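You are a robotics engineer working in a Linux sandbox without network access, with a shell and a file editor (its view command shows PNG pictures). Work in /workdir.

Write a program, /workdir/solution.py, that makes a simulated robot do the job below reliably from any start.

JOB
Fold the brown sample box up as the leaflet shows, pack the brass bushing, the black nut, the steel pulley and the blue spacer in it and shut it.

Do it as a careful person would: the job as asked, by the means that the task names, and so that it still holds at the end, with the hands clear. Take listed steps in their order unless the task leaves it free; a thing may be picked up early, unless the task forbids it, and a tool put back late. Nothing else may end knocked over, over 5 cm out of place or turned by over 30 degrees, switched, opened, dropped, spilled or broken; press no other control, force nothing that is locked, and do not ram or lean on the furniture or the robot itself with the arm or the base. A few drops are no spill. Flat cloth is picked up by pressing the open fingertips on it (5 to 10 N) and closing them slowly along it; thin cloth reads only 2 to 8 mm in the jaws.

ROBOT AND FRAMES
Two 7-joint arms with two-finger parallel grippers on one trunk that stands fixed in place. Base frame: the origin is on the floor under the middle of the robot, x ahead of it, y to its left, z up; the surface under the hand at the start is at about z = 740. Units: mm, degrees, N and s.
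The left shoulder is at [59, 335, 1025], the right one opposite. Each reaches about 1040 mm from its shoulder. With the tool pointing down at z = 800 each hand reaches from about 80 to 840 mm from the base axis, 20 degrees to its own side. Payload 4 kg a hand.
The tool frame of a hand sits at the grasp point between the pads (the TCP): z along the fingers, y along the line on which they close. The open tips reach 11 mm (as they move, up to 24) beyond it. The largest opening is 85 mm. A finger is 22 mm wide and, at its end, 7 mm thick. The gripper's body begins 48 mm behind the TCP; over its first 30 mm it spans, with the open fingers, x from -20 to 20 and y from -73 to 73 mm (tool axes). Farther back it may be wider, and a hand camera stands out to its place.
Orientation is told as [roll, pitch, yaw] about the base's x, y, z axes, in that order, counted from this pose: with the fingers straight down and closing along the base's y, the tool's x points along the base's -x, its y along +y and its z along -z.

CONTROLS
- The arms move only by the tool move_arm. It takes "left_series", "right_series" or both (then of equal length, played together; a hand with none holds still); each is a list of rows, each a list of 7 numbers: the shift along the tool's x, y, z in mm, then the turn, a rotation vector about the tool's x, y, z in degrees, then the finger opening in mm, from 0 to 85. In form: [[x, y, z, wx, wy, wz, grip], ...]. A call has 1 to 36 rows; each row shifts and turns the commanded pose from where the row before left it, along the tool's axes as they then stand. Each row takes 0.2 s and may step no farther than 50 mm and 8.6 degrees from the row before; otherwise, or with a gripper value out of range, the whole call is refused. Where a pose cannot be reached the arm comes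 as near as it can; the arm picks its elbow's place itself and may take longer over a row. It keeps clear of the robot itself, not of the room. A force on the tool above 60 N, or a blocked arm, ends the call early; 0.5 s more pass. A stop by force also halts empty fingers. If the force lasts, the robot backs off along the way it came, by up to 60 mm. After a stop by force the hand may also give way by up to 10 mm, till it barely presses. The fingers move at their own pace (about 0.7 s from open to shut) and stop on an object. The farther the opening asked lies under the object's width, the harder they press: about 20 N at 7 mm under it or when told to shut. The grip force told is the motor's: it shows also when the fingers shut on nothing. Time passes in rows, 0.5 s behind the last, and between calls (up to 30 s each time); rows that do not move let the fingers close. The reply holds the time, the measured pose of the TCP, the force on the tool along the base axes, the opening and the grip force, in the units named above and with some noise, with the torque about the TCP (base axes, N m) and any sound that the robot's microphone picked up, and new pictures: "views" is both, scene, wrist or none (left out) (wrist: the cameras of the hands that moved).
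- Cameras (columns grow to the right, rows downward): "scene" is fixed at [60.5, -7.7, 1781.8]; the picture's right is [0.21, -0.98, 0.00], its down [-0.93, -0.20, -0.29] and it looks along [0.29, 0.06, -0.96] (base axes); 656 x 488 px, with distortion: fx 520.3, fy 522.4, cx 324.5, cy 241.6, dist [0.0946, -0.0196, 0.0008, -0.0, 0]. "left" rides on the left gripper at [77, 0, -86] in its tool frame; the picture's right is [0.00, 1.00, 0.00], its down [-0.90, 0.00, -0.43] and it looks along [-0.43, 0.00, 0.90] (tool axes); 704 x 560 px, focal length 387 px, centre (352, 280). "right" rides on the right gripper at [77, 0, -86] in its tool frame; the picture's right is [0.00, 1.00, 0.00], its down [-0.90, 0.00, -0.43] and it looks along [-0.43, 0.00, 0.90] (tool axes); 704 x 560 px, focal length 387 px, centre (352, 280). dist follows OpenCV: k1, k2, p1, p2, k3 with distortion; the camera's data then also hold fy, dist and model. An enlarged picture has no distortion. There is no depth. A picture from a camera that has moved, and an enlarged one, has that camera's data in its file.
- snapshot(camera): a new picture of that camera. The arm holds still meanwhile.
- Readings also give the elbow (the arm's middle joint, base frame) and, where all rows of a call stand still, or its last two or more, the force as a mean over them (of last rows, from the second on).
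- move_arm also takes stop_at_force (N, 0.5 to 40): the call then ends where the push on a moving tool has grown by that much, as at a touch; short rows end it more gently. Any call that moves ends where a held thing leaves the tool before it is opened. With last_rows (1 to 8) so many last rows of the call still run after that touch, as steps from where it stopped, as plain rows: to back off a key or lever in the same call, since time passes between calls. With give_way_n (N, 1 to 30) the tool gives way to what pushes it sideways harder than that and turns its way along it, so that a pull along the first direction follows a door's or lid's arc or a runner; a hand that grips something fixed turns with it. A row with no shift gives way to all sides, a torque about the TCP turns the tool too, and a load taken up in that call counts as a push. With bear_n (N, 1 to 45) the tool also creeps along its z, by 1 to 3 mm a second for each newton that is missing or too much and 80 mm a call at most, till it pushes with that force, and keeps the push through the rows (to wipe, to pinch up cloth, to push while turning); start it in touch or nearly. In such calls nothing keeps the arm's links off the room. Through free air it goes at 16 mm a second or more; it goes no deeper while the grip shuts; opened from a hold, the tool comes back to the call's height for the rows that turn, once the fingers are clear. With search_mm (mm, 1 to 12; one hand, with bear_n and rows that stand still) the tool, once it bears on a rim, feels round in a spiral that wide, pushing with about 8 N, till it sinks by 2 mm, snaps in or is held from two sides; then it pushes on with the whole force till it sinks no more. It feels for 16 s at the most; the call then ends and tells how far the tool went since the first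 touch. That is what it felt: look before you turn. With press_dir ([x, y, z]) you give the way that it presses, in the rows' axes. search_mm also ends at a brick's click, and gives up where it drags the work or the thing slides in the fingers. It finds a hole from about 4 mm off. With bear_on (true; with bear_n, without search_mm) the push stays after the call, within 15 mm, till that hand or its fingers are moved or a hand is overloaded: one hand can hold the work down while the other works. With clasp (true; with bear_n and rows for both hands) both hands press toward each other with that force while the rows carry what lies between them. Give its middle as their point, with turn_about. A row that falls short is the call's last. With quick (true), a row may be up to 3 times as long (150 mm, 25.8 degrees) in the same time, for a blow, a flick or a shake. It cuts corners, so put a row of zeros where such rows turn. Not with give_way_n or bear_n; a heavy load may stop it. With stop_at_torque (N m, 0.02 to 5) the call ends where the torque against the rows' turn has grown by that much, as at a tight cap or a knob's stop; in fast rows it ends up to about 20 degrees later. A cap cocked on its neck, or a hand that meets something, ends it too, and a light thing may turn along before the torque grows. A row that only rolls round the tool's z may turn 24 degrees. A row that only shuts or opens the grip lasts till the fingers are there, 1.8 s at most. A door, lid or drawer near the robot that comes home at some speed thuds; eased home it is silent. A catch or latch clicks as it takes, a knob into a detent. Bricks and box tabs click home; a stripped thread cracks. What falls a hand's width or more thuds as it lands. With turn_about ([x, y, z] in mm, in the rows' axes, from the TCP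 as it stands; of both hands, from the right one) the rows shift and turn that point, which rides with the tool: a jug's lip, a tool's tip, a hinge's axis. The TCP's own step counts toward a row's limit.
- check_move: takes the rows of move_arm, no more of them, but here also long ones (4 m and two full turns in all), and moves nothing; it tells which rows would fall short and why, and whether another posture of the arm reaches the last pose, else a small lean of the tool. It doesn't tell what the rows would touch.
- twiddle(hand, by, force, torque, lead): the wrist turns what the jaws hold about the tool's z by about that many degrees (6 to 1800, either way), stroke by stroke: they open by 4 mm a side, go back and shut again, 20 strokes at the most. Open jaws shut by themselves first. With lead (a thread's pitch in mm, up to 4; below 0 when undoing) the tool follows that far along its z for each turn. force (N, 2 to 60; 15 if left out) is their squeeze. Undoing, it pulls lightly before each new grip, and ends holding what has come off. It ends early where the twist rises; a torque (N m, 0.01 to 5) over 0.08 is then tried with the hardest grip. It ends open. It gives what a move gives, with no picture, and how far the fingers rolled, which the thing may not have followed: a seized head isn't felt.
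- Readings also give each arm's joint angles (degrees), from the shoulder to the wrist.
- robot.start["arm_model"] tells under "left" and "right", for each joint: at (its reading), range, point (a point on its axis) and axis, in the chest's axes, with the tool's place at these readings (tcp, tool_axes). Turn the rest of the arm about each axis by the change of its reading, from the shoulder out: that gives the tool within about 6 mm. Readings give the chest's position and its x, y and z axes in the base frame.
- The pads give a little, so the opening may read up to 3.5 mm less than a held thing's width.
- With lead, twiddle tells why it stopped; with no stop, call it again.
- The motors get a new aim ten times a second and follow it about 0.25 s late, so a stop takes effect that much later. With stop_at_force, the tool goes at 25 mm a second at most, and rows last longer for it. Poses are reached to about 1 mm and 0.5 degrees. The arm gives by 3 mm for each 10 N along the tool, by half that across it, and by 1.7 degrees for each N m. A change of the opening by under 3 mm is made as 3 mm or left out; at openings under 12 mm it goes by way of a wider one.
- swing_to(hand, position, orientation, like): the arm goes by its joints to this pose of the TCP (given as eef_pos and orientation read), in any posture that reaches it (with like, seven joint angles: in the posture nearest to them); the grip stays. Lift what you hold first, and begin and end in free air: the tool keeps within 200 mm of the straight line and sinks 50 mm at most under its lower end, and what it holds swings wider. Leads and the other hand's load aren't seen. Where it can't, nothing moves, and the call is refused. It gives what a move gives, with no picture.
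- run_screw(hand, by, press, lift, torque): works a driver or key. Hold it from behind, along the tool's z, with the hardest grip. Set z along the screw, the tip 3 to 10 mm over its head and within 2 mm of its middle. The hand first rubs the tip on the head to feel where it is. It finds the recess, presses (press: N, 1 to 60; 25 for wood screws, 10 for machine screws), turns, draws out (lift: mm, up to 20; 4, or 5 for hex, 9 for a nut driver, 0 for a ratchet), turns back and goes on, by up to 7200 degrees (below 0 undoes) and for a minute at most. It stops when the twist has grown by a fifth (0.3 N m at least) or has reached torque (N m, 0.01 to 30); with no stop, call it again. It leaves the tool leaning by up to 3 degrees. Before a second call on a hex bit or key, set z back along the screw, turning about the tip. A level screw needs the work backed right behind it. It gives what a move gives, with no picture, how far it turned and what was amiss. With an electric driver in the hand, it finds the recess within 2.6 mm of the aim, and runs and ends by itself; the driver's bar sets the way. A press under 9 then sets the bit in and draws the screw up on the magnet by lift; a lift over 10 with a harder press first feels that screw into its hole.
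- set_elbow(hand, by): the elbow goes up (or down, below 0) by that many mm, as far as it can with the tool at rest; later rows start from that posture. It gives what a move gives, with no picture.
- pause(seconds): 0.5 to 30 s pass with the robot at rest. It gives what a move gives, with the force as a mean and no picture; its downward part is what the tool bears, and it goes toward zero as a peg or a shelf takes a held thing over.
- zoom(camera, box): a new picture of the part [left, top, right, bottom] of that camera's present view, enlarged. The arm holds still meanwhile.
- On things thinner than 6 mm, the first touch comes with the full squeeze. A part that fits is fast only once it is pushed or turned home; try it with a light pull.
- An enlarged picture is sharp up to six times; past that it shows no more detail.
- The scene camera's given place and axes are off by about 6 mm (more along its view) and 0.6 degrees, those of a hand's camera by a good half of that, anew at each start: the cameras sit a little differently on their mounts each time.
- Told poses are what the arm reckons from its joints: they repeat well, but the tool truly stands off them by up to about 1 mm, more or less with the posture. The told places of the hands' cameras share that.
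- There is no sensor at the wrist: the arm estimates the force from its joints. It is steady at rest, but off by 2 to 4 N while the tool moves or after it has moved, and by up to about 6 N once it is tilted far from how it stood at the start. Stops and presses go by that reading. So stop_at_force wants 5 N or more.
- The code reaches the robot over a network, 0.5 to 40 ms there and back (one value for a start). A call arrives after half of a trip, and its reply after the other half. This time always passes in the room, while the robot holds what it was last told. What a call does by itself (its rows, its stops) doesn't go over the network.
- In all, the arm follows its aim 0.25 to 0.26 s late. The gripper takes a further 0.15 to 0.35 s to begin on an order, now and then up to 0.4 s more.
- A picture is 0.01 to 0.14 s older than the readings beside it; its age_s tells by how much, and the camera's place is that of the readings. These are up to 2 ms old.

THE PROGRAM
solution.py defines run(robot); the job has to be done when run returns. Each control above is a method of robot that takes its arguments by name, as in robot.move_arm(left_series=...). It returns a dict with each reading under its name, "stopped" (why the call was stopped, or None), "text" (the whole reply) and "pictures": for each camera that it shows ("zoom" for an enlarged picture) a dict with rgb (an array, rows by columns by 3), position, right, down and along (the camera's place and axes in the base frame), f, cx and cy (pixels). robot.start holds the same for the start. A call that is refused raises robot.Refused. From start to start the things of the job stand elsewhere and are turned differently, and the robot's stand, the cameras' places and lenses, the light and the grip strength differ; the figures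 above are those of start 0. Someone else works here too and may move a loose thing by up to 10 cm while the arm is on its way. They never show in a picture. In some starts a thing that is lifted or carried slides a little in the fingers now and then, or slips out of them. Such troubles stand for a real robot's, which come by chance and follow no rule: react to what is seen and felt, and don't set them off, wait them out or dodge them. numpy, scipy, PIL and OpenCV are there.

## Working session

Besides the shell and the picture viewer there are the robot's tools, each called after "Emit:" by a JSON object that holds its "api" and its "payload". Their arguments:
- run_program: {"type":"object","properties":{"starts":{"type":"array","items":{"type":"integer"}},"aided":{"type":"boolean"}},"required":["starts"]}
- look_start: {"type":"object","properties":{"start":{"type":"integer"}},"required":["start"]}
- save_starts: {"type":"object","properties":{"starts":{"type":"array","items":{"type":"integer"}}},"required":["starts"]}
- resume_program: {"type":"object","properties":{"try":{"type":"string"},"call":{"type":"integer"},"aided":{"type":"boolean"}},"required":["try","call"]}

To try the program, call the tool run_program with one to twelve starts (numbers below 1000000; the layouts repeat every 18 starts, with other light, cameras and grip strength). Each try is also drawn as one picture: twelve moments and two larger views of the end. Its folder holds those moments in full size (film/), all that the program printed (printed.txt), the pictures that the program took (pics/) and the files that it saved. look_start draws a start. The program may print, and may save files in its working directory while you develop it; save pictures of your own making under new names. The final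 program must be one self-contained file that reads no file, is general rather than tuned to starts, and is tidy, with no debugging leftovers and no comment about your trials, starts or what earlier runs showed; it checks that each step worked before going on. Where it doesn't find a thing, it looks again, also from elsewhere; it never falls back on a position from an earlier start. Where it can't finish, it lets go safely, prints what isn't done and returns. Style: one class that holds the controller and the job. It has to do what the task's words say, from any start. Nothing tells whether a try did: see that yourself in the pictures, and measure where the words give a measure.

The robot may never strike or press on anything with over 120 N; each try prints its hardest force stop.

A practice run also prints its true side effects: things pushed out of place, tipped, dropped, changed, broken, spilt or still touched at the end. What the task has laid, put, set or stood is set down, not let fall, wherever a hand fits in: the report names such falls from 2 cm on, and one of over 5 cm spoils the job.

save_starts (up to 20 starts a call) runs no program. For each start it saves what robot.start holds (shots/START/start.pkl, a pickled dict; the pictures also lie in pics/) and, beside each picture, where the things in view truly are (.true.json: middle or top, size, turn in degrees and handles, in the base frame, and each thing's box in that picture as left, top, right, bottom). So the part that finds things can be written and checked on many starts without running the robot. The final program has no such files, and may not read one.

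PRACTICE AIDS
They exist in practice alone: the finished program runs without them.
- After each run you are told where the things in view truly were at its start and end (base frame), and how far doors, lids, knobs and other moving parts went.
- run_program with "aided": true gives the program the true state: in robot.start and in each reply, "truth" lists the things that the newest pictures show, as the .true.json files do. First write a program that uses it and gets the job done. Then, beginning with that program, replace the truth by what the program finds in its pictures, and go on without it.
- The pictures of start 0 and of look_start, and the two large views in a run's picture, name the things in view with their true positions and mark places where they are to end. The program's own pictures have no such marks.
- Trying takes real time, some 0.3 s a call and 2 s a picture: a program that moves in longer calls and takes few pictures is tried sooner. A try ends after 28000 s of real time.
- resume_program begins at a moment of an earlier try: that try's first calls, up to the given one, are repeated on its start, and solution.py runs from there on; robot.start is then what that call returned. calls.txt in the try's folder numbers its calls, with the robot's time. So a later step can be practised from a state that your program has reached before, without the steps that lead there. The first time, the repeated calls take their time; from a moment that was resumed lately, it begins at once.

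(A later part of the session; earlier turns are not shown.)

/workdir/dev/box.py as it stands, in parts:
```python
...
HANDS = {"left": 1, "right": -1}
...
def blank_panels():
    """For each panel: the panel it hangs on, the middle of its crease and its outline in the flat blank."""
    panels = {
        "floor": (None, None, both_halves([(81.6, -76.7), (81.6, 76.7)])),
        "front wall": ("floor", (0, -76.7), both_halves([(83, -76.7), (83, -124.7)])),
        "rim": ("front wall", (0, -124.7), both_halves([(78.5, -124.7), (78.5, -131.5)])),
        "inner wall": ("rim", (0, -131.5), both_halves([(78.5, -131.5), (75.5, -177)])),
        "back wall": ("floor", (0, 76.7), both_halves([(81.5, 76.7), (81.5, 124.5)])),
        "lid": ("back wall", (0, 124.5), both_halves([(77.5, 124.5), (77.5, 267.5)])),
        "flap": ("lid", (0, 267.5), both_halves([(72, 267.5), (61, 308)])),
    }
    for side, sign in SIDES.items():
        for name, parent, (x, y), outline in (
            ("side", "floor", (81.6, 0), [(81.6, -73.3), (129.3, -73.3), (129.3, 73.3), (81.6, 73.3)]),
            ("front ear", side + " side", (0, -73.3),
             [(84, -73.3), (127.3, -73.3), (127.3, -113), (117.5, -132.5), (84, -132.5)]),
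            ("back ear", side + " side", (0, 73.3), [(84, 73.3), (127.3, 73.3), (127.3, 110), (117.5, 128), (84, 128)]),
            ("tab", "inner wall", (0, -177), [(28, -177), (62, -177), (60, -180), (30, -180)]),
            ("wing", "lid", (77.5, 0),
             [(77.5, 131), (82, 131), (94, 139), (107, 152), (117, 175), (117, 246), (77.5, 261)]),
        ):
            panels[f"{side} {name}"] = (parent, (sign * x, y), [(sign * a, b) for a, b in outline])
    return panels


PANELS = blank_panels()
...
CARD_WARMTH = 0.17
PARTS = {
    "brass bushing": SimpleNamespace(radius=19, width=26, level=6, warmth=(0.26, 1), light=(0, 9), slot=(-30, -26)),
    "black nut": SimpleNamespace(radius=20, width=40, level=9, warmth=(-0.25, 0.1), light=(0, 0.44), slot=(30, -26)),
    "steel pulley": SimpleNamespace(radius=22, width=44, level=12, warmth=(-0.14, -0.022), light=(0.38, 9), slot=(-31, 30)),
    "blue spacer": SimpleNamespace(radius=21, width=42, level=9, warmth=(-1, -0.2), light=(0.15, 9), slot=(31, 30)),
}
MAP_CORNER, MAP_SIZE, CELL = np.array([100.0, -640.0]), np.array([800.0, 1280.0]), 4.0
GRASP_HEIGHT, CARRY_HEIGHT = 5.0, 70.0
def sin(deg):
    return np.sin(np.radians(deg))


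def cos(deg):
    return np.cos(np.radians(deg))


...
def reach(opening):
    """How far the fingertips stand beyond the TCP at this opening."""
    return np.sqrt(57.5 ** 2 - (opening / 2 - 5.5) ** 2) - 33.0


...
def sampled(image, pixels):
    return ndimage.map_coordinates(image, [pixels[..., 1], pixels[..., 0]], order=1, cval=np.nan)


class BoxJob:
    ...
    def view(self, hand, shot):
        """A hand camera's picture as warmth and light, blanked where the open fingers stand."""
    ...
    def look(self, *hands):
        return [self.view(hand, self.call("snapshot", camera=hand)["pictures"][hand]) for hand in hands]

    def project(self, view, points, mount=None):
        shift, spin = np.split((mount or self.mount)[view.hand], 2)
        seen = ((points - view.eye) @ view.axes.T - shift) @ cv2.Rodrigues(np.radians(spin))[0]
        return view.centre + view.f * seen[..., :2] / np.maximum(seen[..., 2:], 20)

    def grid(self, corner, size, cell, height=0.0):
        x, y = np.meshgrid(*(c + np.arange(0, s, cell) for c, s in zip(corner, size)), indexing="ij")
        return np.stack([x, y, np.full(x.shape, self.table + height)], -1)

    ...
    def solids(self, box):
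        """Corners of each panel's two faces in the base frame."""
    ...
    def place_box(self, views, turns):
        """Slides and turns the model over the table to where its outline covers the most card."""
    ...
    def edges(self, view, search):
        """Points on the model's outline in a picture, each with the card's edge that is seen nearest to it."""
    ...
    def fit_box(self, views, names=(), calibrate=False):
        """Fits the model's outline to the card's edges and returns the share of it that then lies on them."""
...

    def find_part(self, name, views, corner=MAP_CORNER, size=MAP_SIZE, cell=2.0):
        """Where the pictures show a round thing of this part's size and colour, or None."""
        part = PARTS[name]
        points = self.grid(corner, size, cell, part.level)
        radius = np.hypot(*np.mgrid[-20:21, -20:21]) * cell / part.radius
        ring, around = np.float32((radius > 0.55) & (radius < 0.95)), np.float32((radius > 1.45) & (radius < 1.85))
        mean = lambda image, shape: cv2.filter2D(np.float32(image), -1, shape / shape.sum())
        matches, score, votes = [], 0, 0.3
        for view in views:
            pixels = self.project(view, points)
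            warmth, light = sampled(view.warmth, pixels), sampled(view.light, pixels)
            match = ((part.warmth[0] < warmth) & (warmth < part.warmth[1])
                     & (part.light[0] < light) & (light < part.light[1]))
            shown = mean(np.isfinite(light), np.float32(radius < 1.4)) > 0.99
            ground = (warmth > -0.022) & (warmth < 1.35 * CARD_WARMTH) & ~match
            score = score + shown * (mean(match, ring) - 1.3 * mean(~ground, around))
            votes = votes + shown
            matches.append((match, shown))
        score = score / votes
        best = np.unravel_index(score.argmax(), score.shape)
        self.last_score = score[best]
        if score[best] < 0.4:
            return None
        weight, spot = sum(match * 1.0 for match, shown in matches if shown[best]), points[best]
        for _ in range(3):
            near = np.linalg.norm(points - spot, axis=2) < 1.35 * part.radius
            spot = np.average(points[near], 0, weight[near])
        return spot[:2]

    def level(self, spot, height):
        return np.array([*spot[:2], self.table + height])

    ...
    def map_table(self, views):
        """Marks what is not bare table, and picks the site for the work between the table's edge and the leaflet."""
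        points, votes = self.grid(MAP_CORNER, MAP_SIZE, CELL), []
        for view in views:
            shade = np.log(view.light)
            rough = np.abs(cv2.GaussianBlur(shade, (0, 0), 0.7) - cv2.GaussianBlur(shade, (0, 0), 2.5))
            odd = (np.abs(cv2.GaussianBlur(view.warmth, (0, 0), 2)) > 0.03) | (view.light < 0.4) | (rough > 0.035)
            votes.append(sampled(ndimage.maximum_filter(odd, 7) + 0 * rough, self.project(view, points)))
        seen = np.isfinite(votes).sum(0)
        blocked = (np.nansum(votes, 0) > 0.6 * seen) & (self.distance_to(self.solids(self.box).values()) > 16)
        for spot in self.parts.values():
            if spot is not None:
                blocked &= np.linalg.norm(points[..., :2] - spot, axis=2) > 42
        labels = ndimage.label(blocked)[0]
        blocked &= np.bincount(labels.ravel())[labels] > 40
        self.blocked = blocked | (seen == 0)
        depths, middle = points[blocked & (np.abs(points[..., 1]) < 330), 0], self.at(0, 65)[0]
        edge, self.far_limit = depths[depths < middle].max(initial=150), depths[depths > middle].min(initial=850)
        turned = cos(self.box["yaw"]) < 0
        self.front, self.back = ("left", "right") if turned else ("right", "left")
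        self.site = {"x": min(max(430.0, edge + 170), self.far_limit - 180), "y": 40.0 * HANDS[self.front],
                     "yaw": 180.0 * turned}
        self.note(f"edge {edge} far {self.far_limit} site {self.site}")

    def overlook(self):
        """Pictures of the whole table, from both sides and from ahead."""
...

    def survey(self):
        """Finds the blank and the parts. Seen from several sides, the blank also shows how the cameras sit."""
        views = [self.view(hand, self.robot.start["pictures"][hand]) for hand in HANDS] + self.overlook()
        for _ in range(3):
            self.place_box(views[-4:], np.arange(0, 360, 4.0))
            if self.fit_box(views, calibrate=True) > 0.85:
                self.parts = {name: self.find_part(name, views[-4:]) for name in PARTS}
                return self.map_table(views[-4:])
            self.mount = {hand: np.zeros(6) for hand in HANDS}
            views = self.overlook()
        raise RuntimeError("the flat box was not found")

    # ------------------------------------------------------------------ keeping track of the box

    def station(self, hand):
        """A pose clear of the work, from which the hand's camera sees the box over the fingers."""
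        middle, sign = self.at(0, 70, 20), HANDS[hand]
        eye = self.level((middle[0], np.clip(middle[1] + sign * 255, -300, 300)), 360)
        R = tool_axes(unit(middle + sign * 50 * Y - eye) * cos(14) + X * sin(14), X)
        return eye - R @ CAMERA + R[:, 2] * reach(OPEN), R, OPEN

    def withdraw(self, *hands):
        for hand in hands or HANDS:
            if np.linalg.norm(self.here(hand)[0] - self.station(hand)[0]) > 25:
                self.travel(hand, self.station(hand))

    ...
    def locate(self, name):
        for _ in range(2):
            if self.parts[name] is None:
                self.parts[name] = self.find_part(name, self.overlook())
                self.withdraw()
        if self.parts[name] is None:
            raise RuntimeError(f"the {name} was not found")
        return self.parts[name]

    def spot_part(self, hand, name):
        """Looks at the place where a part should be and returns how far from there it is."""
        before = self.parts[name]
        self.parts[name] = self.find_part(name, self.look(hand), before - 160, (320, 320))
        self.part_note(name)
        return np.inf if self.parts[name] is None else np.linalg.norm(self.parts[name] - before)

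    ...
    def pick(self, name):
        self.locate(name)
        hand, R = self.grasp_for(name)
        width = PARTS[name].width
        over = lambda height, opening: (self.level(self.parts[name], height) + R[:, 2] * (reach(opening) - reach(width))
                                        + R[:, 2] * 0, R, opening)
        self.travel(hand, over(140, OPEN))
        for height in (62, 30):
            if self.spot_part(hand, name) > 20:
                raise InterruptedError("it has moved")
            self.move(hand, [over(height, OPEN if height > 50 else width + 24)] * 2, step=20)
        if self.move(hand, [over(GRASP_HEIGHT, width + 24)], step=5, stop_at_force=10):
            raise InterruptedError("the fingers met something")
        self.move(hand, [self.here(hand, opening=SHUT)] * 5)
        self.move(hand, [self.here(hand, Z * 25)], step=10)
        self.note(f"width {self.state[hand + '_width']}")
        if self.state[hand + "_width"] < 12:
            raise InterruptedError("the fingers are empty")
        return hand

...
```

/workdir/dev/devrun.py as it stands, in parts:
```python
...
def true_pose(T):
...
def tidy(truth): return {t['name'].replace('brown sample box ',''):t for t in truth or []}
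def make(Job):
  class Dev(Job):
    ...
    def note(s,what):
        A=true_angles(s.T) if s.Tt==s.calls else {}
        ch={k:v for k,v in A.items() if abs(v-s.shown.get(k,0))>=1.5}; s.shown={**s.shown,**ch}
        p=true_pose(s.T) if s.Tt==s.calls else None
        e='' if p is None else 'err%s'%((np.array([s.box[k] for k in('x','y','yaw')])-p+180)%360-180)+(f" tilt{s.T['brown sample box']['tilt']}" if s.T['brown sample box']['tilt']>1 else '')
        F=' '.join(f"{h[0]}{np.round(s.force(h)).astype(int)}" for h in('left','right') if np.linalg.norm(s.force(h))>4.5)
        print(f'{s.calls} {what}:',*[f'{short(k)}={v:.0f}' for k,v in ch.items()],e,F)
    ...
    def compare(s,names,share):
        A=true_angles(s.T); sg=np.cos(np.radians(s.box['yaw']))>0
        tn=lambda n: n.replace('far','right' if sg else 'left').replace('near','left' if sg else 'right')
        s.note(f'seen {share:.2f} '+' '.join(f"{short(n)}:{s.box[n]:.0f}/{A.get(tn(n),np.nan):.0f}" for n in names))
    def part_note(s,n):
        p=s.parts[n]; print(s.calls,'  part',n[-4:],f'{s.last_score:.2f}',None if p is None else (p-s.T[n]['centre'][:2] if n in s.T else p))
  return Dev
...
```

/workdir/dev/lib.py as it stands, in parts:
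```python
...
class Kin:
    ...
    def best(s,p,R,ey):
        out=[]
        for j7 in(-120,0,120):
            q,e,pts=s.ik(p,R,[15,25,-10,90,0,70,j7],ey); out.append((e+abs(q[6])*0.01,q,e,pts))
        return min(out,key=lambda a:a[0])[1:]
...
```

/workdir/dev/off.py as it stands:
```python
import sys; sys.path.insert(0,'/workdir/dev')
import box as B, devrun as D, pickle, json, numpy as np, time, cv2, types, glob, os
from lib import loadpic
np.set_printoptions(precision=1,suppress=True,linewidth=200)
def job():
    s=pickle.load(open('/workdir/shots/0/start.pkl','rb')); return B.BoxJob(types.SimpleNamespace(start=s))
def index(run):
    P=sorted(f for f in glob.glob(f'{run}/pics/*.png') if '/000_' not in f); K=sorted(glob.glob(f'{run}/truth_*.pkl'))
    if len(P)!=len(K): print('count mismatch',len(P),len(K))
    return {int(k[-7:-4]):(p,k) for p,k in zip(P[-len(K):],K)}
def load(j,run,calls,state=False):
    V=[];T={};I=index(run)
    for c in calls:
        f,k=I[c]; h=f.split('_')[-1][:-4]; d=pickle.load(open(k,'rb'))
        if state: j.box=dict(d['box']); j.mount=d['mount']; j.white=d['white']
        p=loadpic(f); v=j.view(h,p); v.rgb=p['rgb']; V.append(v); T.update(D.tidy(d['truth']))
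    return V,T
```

```bash
cd /workdir/dev; cat > t4.py <<'E'
from off import *
run=glob.glob(f'/workdir/runs/{sys.argv[1]}*')[0]
rows=[]
for c in sys.argv[2:]:
    j=job(); V,T=load(j,run,[int(c)],True); v=V[0]
    w=np.nan_to_num(v.warmth)
    col=cv2.applyColorMap(np.uint8(np.clip((w+0.1)/0.35,0,1)*255),cv2.COLORMAP_JET)
    rows.append(np.hstack([v.rgb[...,::-1],col]))
cv2.imwrite('/workdir/pics/a.png',np.vstack(rows))
E
python t4.py 047 15 22
```

```text
(no output)
```

View /workdir/pics/a.png

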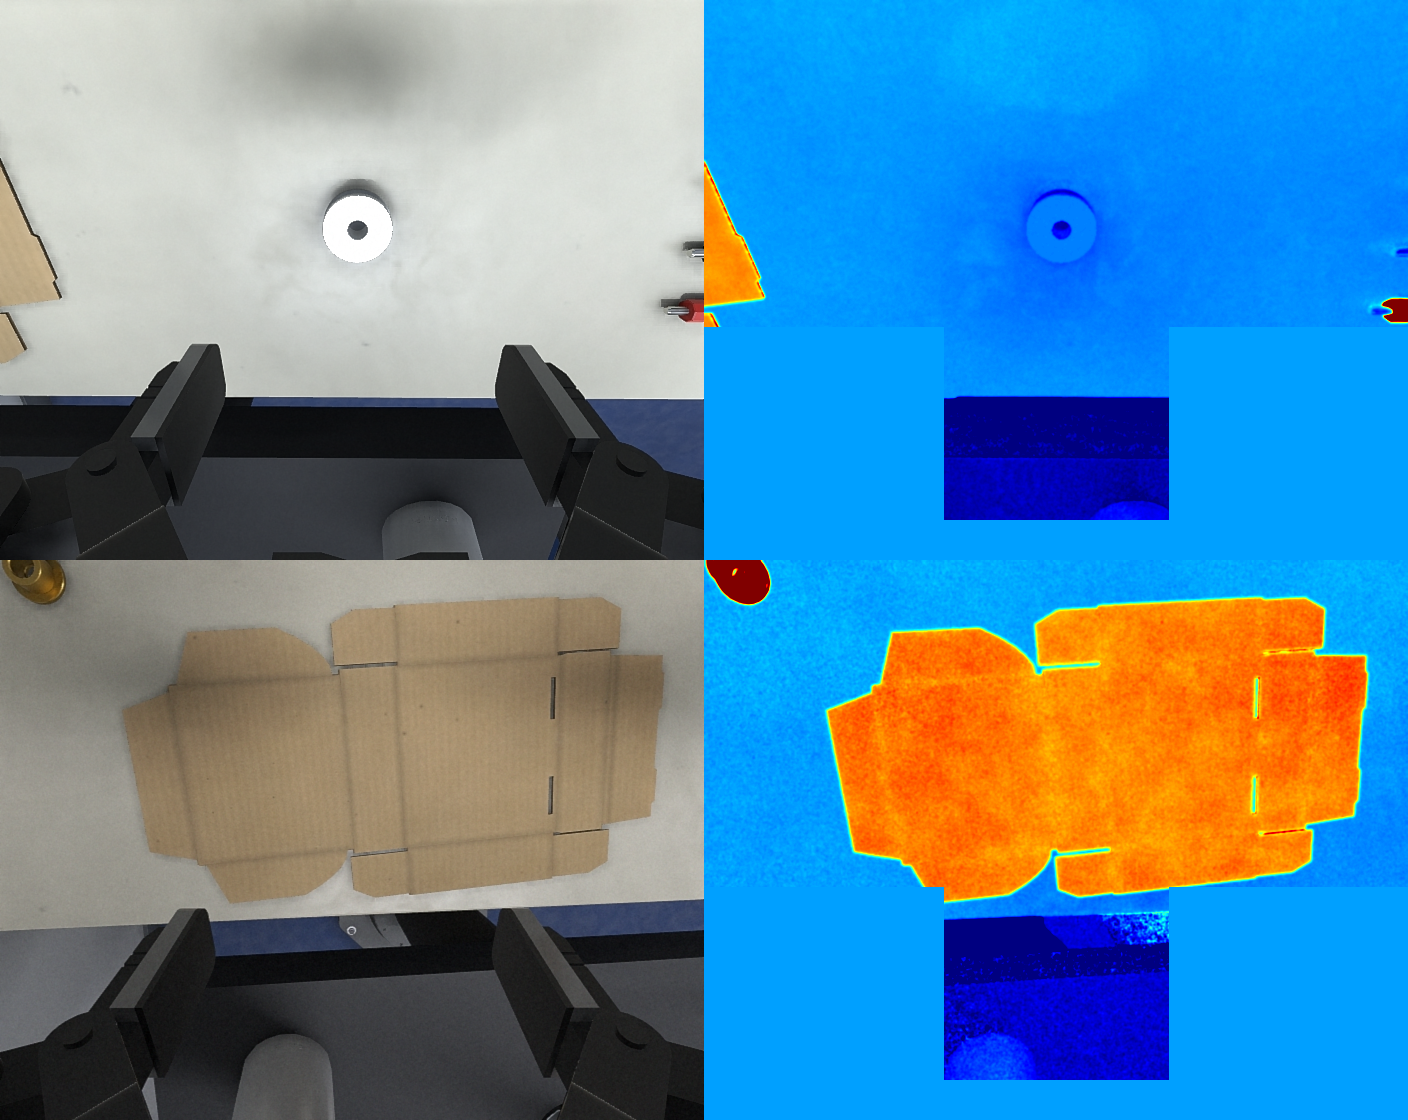

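Emit:
{"api": "save_starts", "payload": {"starts": [18,19,20,21,22,23,24,25,26,27,28,29,30,31,32,33,34,35,36,37]}}

```text
shots/18: start.pkl, pics/000_scene.true.json, pics/000_right.true.json, pics/000_left.true.json
shots/19: start.pkl, pics/000_scene.true.json, pics/000_right.true.json, pics/000_left.true.json
shots/20: start.pkl, pics/000_scene.true.json, pics/000_right.true.json, pics/000_left.true.json
shots/21: start.pkl, pics/000_scene.true.json, pics/000_right.true.json, pics/000_left.true.json
shots/22: start.pkl, pics/000_scene.true.json, pics/000_right.true.json, pics/000_left.true.json
shots/23: start.pkl, pics/000_scene.true.json, pics/000_right.true.json, pics/000_left.true.json
shots/24: start.pkl, pics/000_scene.true.json, pics/000_right.true.json, pics/000_left.true.json
shots/25: start.pkl, pics/000_scene.true.json, pics/000_right.true.json, pics/000_left.true.json
shots/26: start.pkl, pics/000_scene.true.json, pics/000_right.true.json, pics/000_left.true.json
shots/27: start.pkl, pics/000_scene.true.json, pics/000_right.true.json, pics/000_left.true.json
shots/28: start.pkl, pics/000_scene.true.json, pics/000_right.true.json, pics/000_left.true.json
shots/29: start.pkl, pics/000_scene.true.json, pics/000_right.true.json, pics/000_left.true.json
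shots/30: start.pkl, pics/000_scene.true.json, pics/000_right.true.json, pics/000_left.true.json
shots/31: start.pkl, pics/000_scene.true.json, pics/000_right.true.json, pics/000_left.true.json
shots/32: start.pkl, pics/000_scene.true.json, pics/000_right.true.json, pics/000_left.true.json
shots/33: start.pkl, pics/000_scene.true.json, pics/000_right.true.json, pics/000_left.true.json
shots/34: start.pkl, pics/000_scene.true.json, pics/000_right.true.json, pics/000_left.true.json
shots/35: start.pkl, pics/000_scene.true.json, pics/000_right.true.json, pics/000_left.true.json
shots/36: start.pkl, pics/000_scene.true.json, pics/000_right.true.json, pics/000_left.true.json
shots/37: start.pkl, pics/000_scene.true.json, pics/000_right.true.json, pics/000_left.true.json
```

```bash
cd /workdir/dev; cat > t5.py <<'E'
from off import *
H={'brass bushing':20,'black nut':17,'steel pulley':18,'blue spacer':18}
prof={n:[] for n in H}
th=np.linspace(0,2*np.pi,48,endpoint=False); r=np.arange(2,27,0.5)
def P(j,v,c,h):
    pts=np.stack([c[0]+r[:,None]*np.cos(th),c[1]+r[:,None]*np.sin(th),np.full((len(r),48),740+h)],-1)
    L=B.sampled(np.log(v.light),j.project(v,pts)); g=np.abs(np.gradient(L,0.5,axis=0)); return (g/(g+0.1)).mean(1)
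for i in range(18):
    s=pickle.load(open(f'/workdir/shots/{i}/start.pkl','rb')); j=B.BoxJob(types.SimpleNamespace(start=s))
    for h in B.HANDS:
        v=j.view(h,s['pictures'][h])
        for t in json.load(open(f'/workdir/shots/{i}/pics/000_{h}.true.json'))['things']:
            if t['name'] in H:
                c=np.array(t['centre'][:2]); best=max(((np.nan_to_num(np.sort(P(j,v,c+[a,b],H[t['name']]))[-6:].sum()),a,b) for a in range(-7,8) for b in range(-7,8)))
                p=P(j,v,c+best[1:],H[t['name']])
                if np.isfinite(p).all(): prof[t['name']].append(p)
np.set_printoptions(precision=2)
for n,p in prof.items():
    m=np.median(p,0); k=[i for i in range(1,len(m)-1) if m[i]>=m[i-1] and m[i]>=m[i+1]]
    print(n,len(p),[(float(r[i]),round(float(m[i]),2)) for i in k])
E
python t5.py
```

```text
brass bushing 15 [(2.5, 0.5), (4.0, 0.43), (7.0, 0.41), (9.0, 0.46), (13.0, 0.5), (17.5, 0.33), (20.5, 0.26), (21.5, 0.28)]
black nut 17 [(3.0, 0.35), (5.5, 0.48), (7.0, 0.52), (10.0, 0.57), (19.5, 0.69), (23.0, 0.36)]
steel pulley 15 [(5.5, 0.75), (11.5, 0.04), (13.0, 0.04), (15.0, 0.04), (21.5, 0.45), (25.5, 0.24)]
blue spacer 12 [(3.5, 0.37), (5.0, 0.33), (7.0, 0.34), (10.0, 0.31), (13.0, 0.53), (20.5, 0.39)]
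```

```bash
cd /workdir/dev; python - <<'E'
s=open('box.py').read()
a=s.index('    def find_part('); b=s.index('    def level(')
s=s[:a]+'''    def find_part(self, name, views, corner=MAP_CORNER, size=MAP_SIZE, cell=1.5):
        """Where the pictures show the rim and the bore of this part, or None. Glare may hide its colour."""
        part = PARTS[name]
        points = self.grid(corner, size, cell, part.height)
        offset = (np.arange(-30, 31)[:, None] + 1j * np.arange(-30, 31)) * cell
        radius, radial = np.abs(offset), np.exp(-2j * np.angle(offset))
        mean = lambda image, shape: cv2.filter2D(np.float32(image), -1, np.float32(shape / np.abs(shape).sum()))
        score, votes = 0, 0.2
        for view in views:
            pixels = self.project(view, points)
            warmth, light = sampled(view.warmth, pixels), sampled(view.light, pixels)
            slope = np.nan_to_num(np.tensordot([1, 1j], np.gradient(np.log(light)), 1))
            edge = slope ** 2 / (np.abs(slope) ** 2 + 0.025 ** 2)
            rim, bore = (mean(edge.real, ring * radial.real) * np.abs(radial.real * ring).sum() / ring.sum()
                         - mean(edge.imag, ring * radial.imag) * np.abs(radial.imag * ring).sum() / ring.sum()
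                         for ring in (np.exp(-(radius - r) ** 2) for r in (part.width / 2, part.bore / 2)))
            shape = np.sqrt(np.maximum(rim, 0) * np.maximum(bore, 0))
            colour = mean((part.warmth[0] < warmth) & (warmth < part.warmth[1]) & (part.light[0] < light) & (light < part.light[1]),
                          (radius > part.bore / 2 + 1) & (radius < part.width / 2 - 1))
            ground = mean((warmth > -0.035) & (warmth < 1.35 * CARD_WARMTH) & (light > 0.3), np.abs(radius - 38) < 4)
            shown = mean(np.isfinite(light), radius < 26) > 0.99
            score = score + shown * cv2.blur(shape + 0.5 * colour * ground - 0.3 * (1 - ground), (2, 2))
            votes = votes + shown
        score = score / votes
        best = np.unravel_index(score.argmax(), score.shape)
        self.last_score = score[best]; self.score_map = score, points
        return points[best][:2] if score[best] > 0.4 else None

'''+s[b:]
a=s.index('PARTS = {'); b=s.index('MAP_CORNER, MAP_SIZE, CELL')
s=s[:a]+'''PARTS = {
    "brass bushing": SimpleNamespace(width=26, bore=16, height=20, warmth=(0.25, 1), light=(0, 9), slot=(-30, -26)),
    "black nut": SimpleNamespace(width=40, bore=20, height=17, warmth=(-0.25, 0.1), light=(0, 0.5), slot=(30, -26)),
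    "steel pulley": SimpleNamespace(width=44, bore=11, height=18, warmth=(-0.14, -0.02), light=(0.4, 9), slot=(-31, 30)),
    "blue spacer": SimpleNamespace(width=42, bore=26, height=18, warmth=(-1, -0.18), light=(0.15, 9), slot=(31, 30)),
}
'''+s[b:]
s=s.replace('''cv2.filter2D(np.float32(image), -1, np.float32(shape / np.abs(shape).sum()))''','''signal.fftconvolve(image, shape / np.abs(shape).sum(), "same").real''')
s=s.replace('''            rim, bore = (mean(edge.real, ring * radial.real) * np.abs(radial.real * ring).sum() / ring.sum()
                         - mean(edge.imag, ring * radial.imag) * np.abs(radial.imag * ring).sum() / ring.sum()
                         for ring in (np.exp(-(radius - r) ** 2) for r in (part.width / 2, part.bore / 2)))
''','''            rim, bore = (mean(edge, radial * np.exp(-(radius - d / 2) ** 2)) for d in (part.width, part.bore))
''')
s=s.replace("cv2.blur(shape + 0.5 * colour * ground - 0.3 * (1 - ground), (2, 2))","cv2.GaussianBlur(shape + 0.5 * colour * ground - 0.3 * (1 - ground), (0, 0), 0.6)")
open('box.py','w').write(s)
E
cat > t6.py <<'E'
from off import *
R={n:[] for n in B.PARTS}
def test(j,V,T,tag):
    for n in B.PARTS:
        if n not in T: continue
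        j.find_part(n,V); sc,P=j.score_map
        d=np.linalg.norm(P[...,:2]-T[n]['centre'][:2],axis=2)
        vis=any(np.isfinite(B.sampled(v.light,j.project(v,np.array(T[n]['centre'])+np.array([[a,b,9] for a in(-27,0,27) for b in(-27,0,27)])))).all() for v in V)
        R[n].append((sc[d<10].max() if vis else np.nan,sc[d>30].max(),tag,P[np.unravel_index(np.where(d>30,sc,-9).argmax(),sc.shape)][:2].round()))
for i in map(int,sys.argv[1:]):
    s=pickle.load(open(f'/workdir/shots/{i}/start.pkl','rb')); j=B.BoxJob(types.SimpleNamespace(start=s)); T={}
    for c in('scene','left','right'): T.update(D.tidy(json.load(open(f'/workdir/shots/{i}/pics/000_{c}.true.json'))['things']))
    V=[j.view(h,s['pictures'][h]) for h in B.HANDS]
    test(j,V,T,i)
run=glob.glob('/workdir/runs/047*')[0]
for c in([15],[7,8,11,12]):
    j=job(); 
    try:
        load(j,run,[22],True); V,T=load(j,run,c); test(j,V,T,str(c))
    except KeyError: print(list(index(run))[:8])
for n,r in R.items():
    a=np.array([x[:2] for x in r]); o=np.argsort(np.nan_to_num(a[:,0],nan=9)); p=np.argsort(-a[:,1])
    print(n,'true lo',[(round(float(r[k][0]),2),r[k][2]) for k in o[:4]],'med',np.nanmedian(a[:,0]).round(2),'false hi',[(round(float(r[k][1]),2),r[k][2],r[k][3].tolist()) for k in p[:3]], r[-2:][0][:2],r[-1][:2])
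E
time python t6.py $(seq 0 37)
```

```text
[5, 6, 11, 12, 15, 22, 23, 28]
brass bushing true lo [(0.85, 27), (0.87, 13), (0.88, 17), (0.88, 23)] med 0.91 false hi [(0.52, 33, [534.0, -352.0]), (0.46, 10, [493.0, -361.0]), (0.45, 35, [745.0, -226.0])] (np.float64(0.9825257853317789), np.float64(0.3719431520177666)) (nan, np.float64(0.21080151517883616))
black nut true lo [(0.76, 15), (0.83, 7), (0.86, 34), (0.91, 17)] med 0.96 false hi [(0.65, 20, [484.0, -448.0]), (0.65, 24, [468.0, -265.0]), (0.62, 12, [404.0, -352.0])] (nan, np.float64(0.5997451343173645)) (nan, np.float64(0.2689688343885818))
steel pulley true lo [(0.67, '[15]'), (0.91, 29), (0.93, 6), (0.94, 36)] med 1.02 false hi [(0.69, 0, [428.0, 305.0]), (0.68, 12, [602.0, 142.0]), (0.68, 9, [607.0, 209.0])] (nan, np.float64(0.4411288332986339)) (np.float64(0.6670759549573039), np.float64(0.11853433549070837))
blue spacer true lo [(0.89, 4), (0.96, 20), (0.97, 24), (0.97, 37)] med 1.01 false hi [(0.61, 4, [516.0, 326.0]), (0.57, 19, [522.0, 312.0]), (0.55, 18, [360.0, 450.0])] (np.float64(0.9676465000209868), np.float64(0.5458897655440933)) (nan, np.float64(0.31753700299487314))
real	0m35.734s
user	1m3.825s
sys	0m3.325s
```

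```bash
cd /workdir/dev; python - <<'E'
s=open('box.py').read()
a=s.index('    def find_part('); b=s.index('    def level(')
s=s[:a]+'''    def part_score(self, part, views, points):
        """How well each point fits the top of a part: by its rim, its bore and, unless glare hides it, its colour."""
        offset = (np.arange(-30, 31)[:, None] + 1j * np.arange(-30, 31)) * FINE_CELL
        radius, radial = np.abs(offset), np.exp(-2j * np.angle(offset))
        face = (radius > part.bore / 2 + 1.5) & (radius < part.width / 2 - 1.5)
        mean = lambda image, shape: signal.fftconvolve(image, shape / np.abs(shape).sum(), "same").real
        score, votes = 0, 0.1
        for view in views:
            pixels = self.project(view, points + part.height * Z)
            warmth, light = sampled(view.warmth, pixels), sampled(view.light, pixels)
            slope = np.nan_to_num(np.tensordot([1, 1j], np.gradient(np.log(light)), 1))
            edge = slope ** 2 / (np.abs(slope) ** 2 + 0.025 ** 2)
            rim, bore = (np.maximum(mean(edge, radial * np.exp(-(radius - d / 2) ** 2)), 0) for d in (part.width, part.bore))
            colour = mean((part.warmth[0] < warmth) & (warmth < part.warmth[1])
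                          & (part.light[0] < light) & (light < part.light[1]), face)
            ground = mean((warmth > -0.035) & (warmth < 1.35 * CARD_WARMTH) & (light > 0.25), np.abs(radius - 36) < 4)
            shown = mean(np.isfinite(light), radius < 26) > 0.99
            score = score + shown * (np.sqrt(rim * bore) + 0.5 * colour * ground - 0.3 * (1 - ground))
            votes = votes + shown
        return cv2.GaussianBlur(score / votes, (0, 0), 0.6)

    def find_parts(self, views, corner=MAP_CORNER, size=MAP_SIZE):
        """The places of the parts that the pictures show. Each place goes to the part that fits it best."""
        points = self.grid(corner, size, FINE_CELL)
        scores, found = {name: self.part_score(part, views, points) for name, part in PARTS.items()}, {}
        self.last_score = {}
        while scores:
            name = max(scores, key=lambda n: scores[n].max())
            score = scores.pop(name)
            self.last_score[name] = round(float(score.max()), 2)
            if score.max() > 0.52:
                found[name] = points.reshape(-1, 3)[score.argmax(), :2]
                for rest in scores.values():
                    rest[np.linalg.norm(points[..., :2] - found[name], axis=2) < 30] = 0
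        return found

'''+s[b:]
s=s.replace("MAP_CORNER, MAP_SIZE, CELL = np.array([100.0, -640.0]), np.array([800.0, 1280.0]), 4.0","MAP_CORNER, MAP_SIZE = np.array([100.0, -640.0]), np.array([800.0, 1280.0])\nCELL, FINE_CELL = 4.0, 1.5")
s=s.replace("self.parts = {name: self.find_part(name, views[-4:]) for name in PARTS}","self.parts.update(self.find_parts(views[-4:]))")
s=s.replace("self.parts[name] = self.find_part(name, self.overlook())","self.parts.update(self.find_parts(self.overlook()))")
s=s.replace("self.parts[name] = self.find_part(name, self.look(hand), before - 160, (320, 320))","self.parts[name] = self.find_parts(self.look(hand), before - 160, (320, 320)).get(name)")
s=s.replace("def grid(self, corner, size, cell, height=0.0):","def grid(self, corner, size, cell):").replace("self.table + height)], -1)","self.table)], -1)")
open('box.py','w').write(s)
d=open('devrun.py').read()
d=d.replace("f'{s.last_score:.2f}'","s.last_score[n]")
open('devrun.py','w').write(d)
E
cat > t6.py <<'E'
from off import *
lo=[];hi=[]
for i in map(int,sys.argv[1:]):
    s=pickle.load(open(f'/workdir/shots/{i}/start.pkl','rb')); j=B.BoxJob(types.SimpleNamespace(start=s)); T={}
    for c in('scene','left','right'): T.update(D.tidy(json.load(open(f'/workdir/shots/{i}/pics/000_{c}.true.json'))['things']))
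    V=[j.view(h,s['pictures'][h]) for h in B.HANDS]
    F=j.find_parts(V)
    for n in B.PARTS:
        if n in F and n in T and np.linalg.norm(F[n]-T[n]['centre'][:2])<12: lo.append(j.last_score[n])
        else: hi.append((j.last_score[n],i,n[-4:]))
print(np.sort(lo)[:8]*100,sorted(hi)[::-1][:8])
E
python t6.py $(seq 0 37)
cat > t7.py <<'E'
from off import *
run=glob.glob('/workdir/runs/047*')[0]
j=job(); V,T=load(j,run,[22,23],True); print(j.fit_box(V))
ims=[]
for v in V:
    e=j.edges(v,4); im=cv2.resize(v.rgb[:360,:,::-1],None,fx=2,fy=2,interpolation=cv2.INTER_CUBIC)
    for p,g,n in zip(e.points,e.gap,e.normals):
        q=p-g*n; cv2.line(im,np.int32(q*2+.5).tolist(),np.int32((q+g*n*8)*2+.5).tolist(),(0,0,255) if g>0 else (255,0,0),1)
    ims.append(im); print(len(e.gap),e.expected)
cv2.imwrite('/workdir/pics/a.png',np.vstack(ims))
E
python t7.py
```

```text
[67. 85. 85. 93. 94. 94. 95. 96.] [(0.65, 33, ' nut'), (0.64, 8, 'hing'), (0.62, 31, 'lley'), (0.58, 12, 'lley'), (0.54, 13, 'lley'), (0.53, 7, 'acer'), (0.52, 22, 'lley'), (0.51, 15, 'lley')]
0.8633093525179856
379 379
310 313
```

View /workdir/pics/a.png

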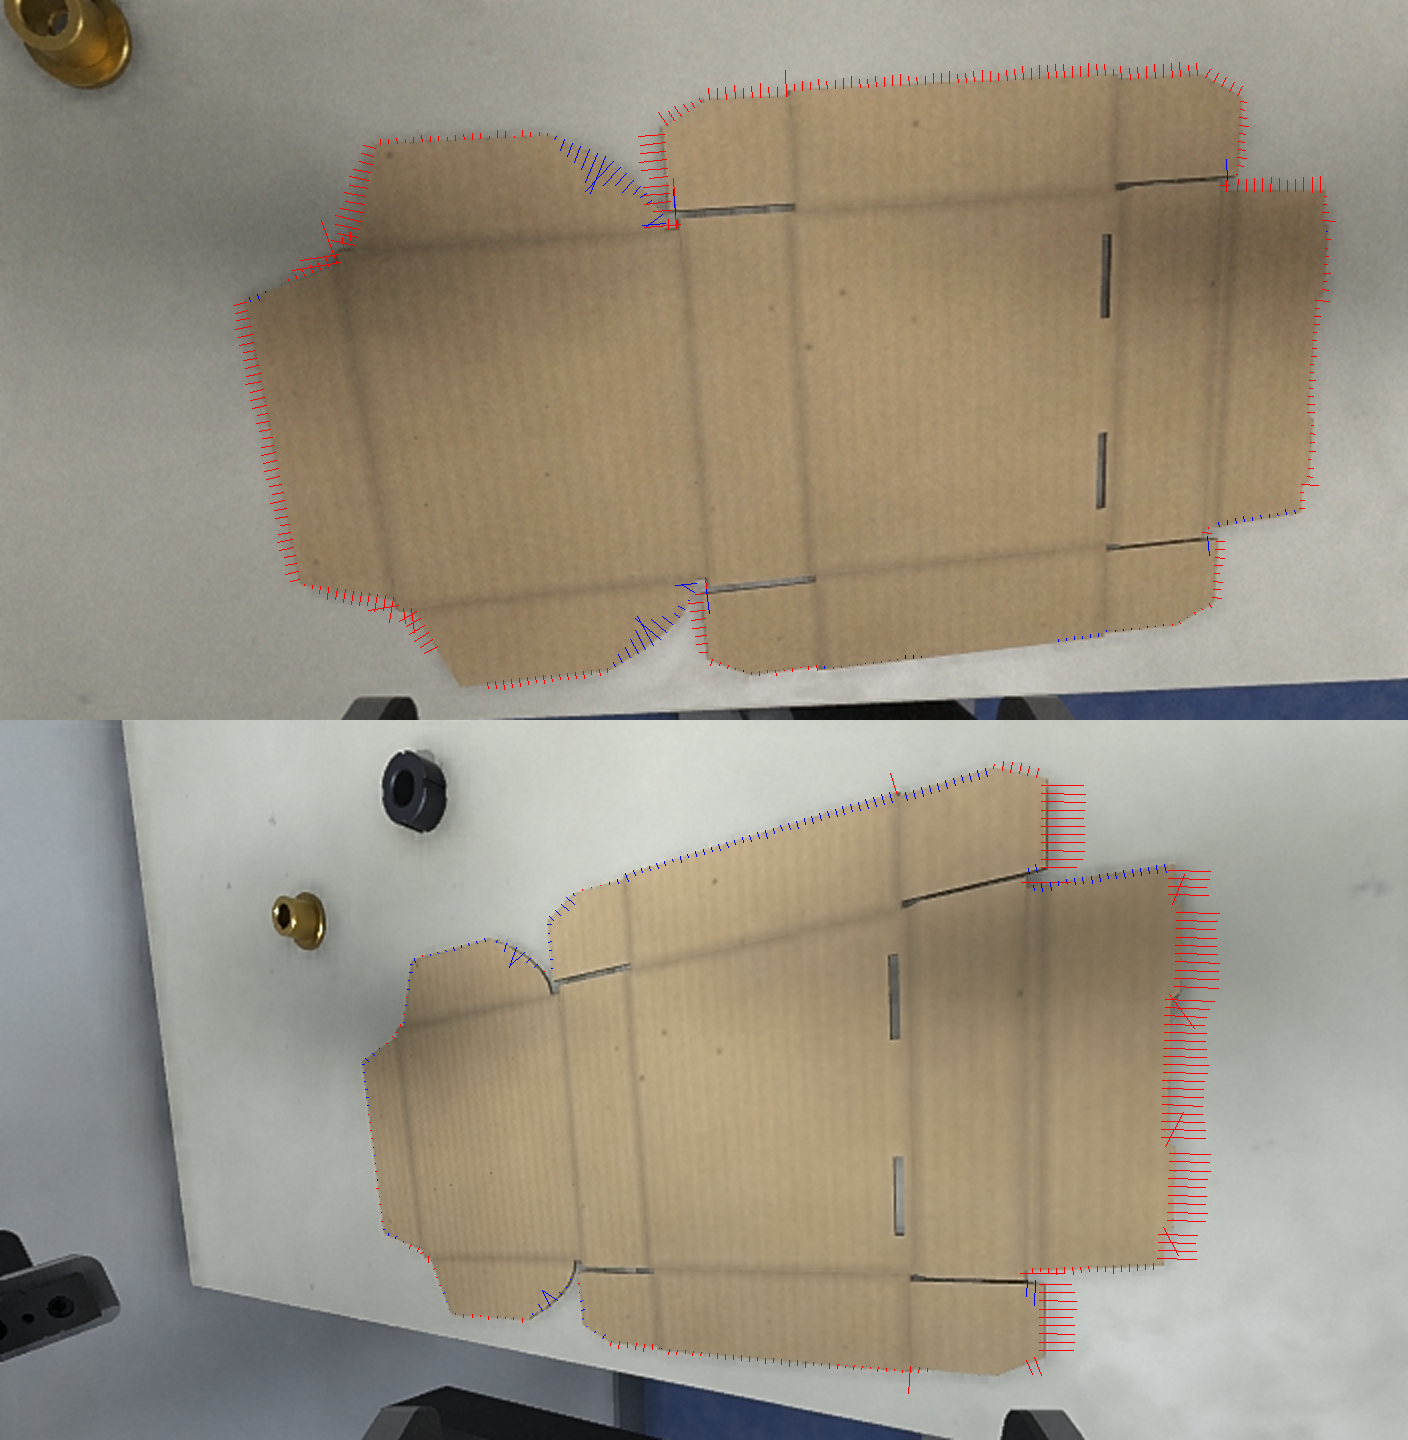

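```bash
cd /workdir/dev; cat > t8.py <<'E'
from off import *
from collections import defaultdict
flat=np.vstack([[(x,y) for z in(0,3) for x,y in p[2]] for p in B.PANELS.values()])
A=defaultdict(list)
for i in range(38):
    s=pickle.load(open(f'/workdir/shots/{i}/start.pkl','rb')); j=B.BoxJob(types.SimpleNamespace(start=s))
    V=[j.view(h,s['pictures'][h]) for h in B.HANDS]
    j.box.update(x=450,y=0); j.place_box(V,np.arange(0,360,4.)); j.fit_box(V,calibrate=True)
    C=np.vstack(list(j.solids(j.box).values()))
    for v in V:
        e=j.edges(v,4)
        for a,b,t,g in zip(e.a,e.b,e.share[:,0],e.gap):
            p,q=(abs(flat[a][0]),flat[a][1]),(abs(flat[b][0]),flat[b][1])
            if (p[1],p[0])>(q[1],q[0]): p,q,t=q,p,1-t
            A[(*map(float,p),*map(float,q))].append((t,g*((C[a]-v.eye)@v.axes[2])/v.f))
for k,v in sorted(A.items(),key=lambda a:a[0][1]):
    v=np.array(v)
    if len(v)>100: print(k,len(v),np.array([np.median(v[(v[:,0]>=a)&(v[:,0]<=a+.34),1]) for a in(0,.33,.66)]))
run=glob.glob('/workdir/runs/047*')[0]
for calls in([5,6,11,12],[5,6,11,12,22,23]):
    j=job(); load(j,run,[22],True); V,T=load(j,run,[5,6,11,12,22,23]); j.mount={h:np.zeros(6) for h in B.HANDS}
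    j.fit_box(V[:len(calls)],calibrate=True)
    np.set_printoptions(precision=2)
    print(j.mount,np.array([j.box[k] for k in('x','y','yaw')])-D.true_pose(T),[ (round(j.edges(v,4).gap.mean(),2),round(j.edges(v,4).gap.std(),2)) for v in V])
E
python t8.py 2>&1 | grep -v Warn
```

```text
  return _methods._mean(a, axis=axis, dtype=dtype,
  ret = ret.dtype.type(ret / rcount)
(30.0, -180.0, 60.0, -180.0) 582 [-0.1 -0.1 -0.1]
(75.5, -177.0, 78.5, -131.5) 805 [ 0.  0. -0.]
(75.5, -177.0, 75.5, -177.0) 877 [-0.1 -0.   0.1]
(84.0, -132.5, 117.5, -132.5) 583 [0.1 0.2 0.1]
(117.5, -132.5, 127.3, -113.0) 327 [-0. -0. -0.]
(84.0, -132.5, 84.0, -73.3) 122 [-0.9  nan -1.2]
(127.3, -113.0, 127.3, -73.3) 669 [0.1 0.1 0. ]
(129.3, -73.3, 129.3, 73.3) 3227 [-0.1 -0.   0. ]
(127.3, 73.3, 127.3, 110.0) 732 [0.1 0.2 0.2]
(84.0, 73.3, 84.0, 128.0) 301 [-0.6 -0.6 -0.8]
(81.5, 76.7, 81.5, 124.5) 242 [-0.4 -0.4 -0.3]
(127.3, 110.0, 117.5, 128.0) 397 [-0.5 -0.2 -0.1]
(77.5, 124.5, 77.5, 267.5) 174 [0.5 nan 0.6]
(84.0, 128.0, 117.5, 128.0) 736 [0.1 0.1 0.1]
(82.0, 131.0, 94.0, 139.0) 277 [-0.2  0.4  0.3]
(94.0, 139.0, 107.0, 152.0) 363 [-0.1 -0.4 -1.5]
(107.0, 152.0, 117.0, 175.0) 462 [-1.4 -0.6 -0.1]
(117.0, 175.0, 117.0, 246.0) 1141 [0.  0.1 0.1]
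(117.0, 246.0, 77.5, 261.0) 648 [-0.3  0.   0.2]
(72.0, 267.5, 61.0, 308.0) 590 [ 0.3  0.  -0.4]
(61.0, 308.0, 61.0, 308.0) 877 [-0.1 -0.1 -0.2]
{'left': array([ 0.58,  1.01,  1.86,  0.17, -0.17, -0.13]), 'right': array([-4.38,  1.49,  0.55,  0.25,  0.41, -0.23])} [-0.2   1.64  0.06] [(np.float64(-0.04), np.float64(0.4)), (np.float64(-0.02), np.float64(0.33)), (np.float64(-0.03), np.float64(0.34)), (np.float64(-0.0), np.float64(0.21)), (np.float64(0.3), np.float64(0.64)), (np.float64(0.54), np.float64(1.08))]
{'left': array([ 1.55,  1.5 ,  2.4 ,  0.2 , -0.28, -0.17]), 'right': array([-4.9 ,  0.33,  1.75,  0.16,  0.41, -0.3 ])} [-0.15  1.3   0.1 ] [(np.float64(-0.06), np.float64(0.4)), (np.float64(0.08), np.float64(0.34)), (np.float64(-0.15), np.float64(0.37)), (np.float64(-0.22), np.float64(0.21)), (np.float64(0.0), np.float64(0.43)), (np.float64(-0.08), np.float64(0.37))]
```

```bash
cd /workdir/dev; python - <<'E'
s=open('box.py').read()
s=s.replace("[(77.5, 131), (82, 131), (94, 139), (107, 152), (117, 175), (117, 246), (77.5, 261)]","[(77.5, 131), (82, 131), (94, 138.5), (105.5, 152.5), (117, 175), (117, 246), (77.5, 261)]")
a=s.index('    def survey(self):'); b=s.index('    # ------------------------------------------------------------------ keeping track')
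s=s[:a]+'''    def survey(self):
        """Finds the blank and the parts. Seen from several sides, the blank also shows how the cameras sit."""
        for _ in range(3):
            views = self.overlook()
            self.place_box(views, np.arange(0, 360, 4.0))
            self.withdraw()
            share = self.fit_box(views + self.look(*HANDS), calibrate=True)
            self.compare((), share)
            if share > 0.85:
                self.parts.update(self.find_parts(views))
                return self.map_table(views)
            self.mount = {hand: np.zeros(6) for hand in HANDS}
        raise RuntimeError("the flat box was not found")

'''+s[b:]
s=s.replace('''self.note(f"edge {edge} far {self.far_limit} site {self.site}")''','''self.note(f"edge {edge} far {self.far_limit} site {self.site['x']} {list(self.last_score.values())}")''')
s=s.replace('''(self.level(self.parts[name], height) + R[:, 2] * (reach(opening) - reach(width))
                                        + R[:, 2] * 0, R, opening)''','''(self.level(self.parts[name], height) + R[:, 2] * (reach(opening) - reach(width)), R, opening)''')
open('box.py','w').write(s)
E
```

```text
(no output)
```

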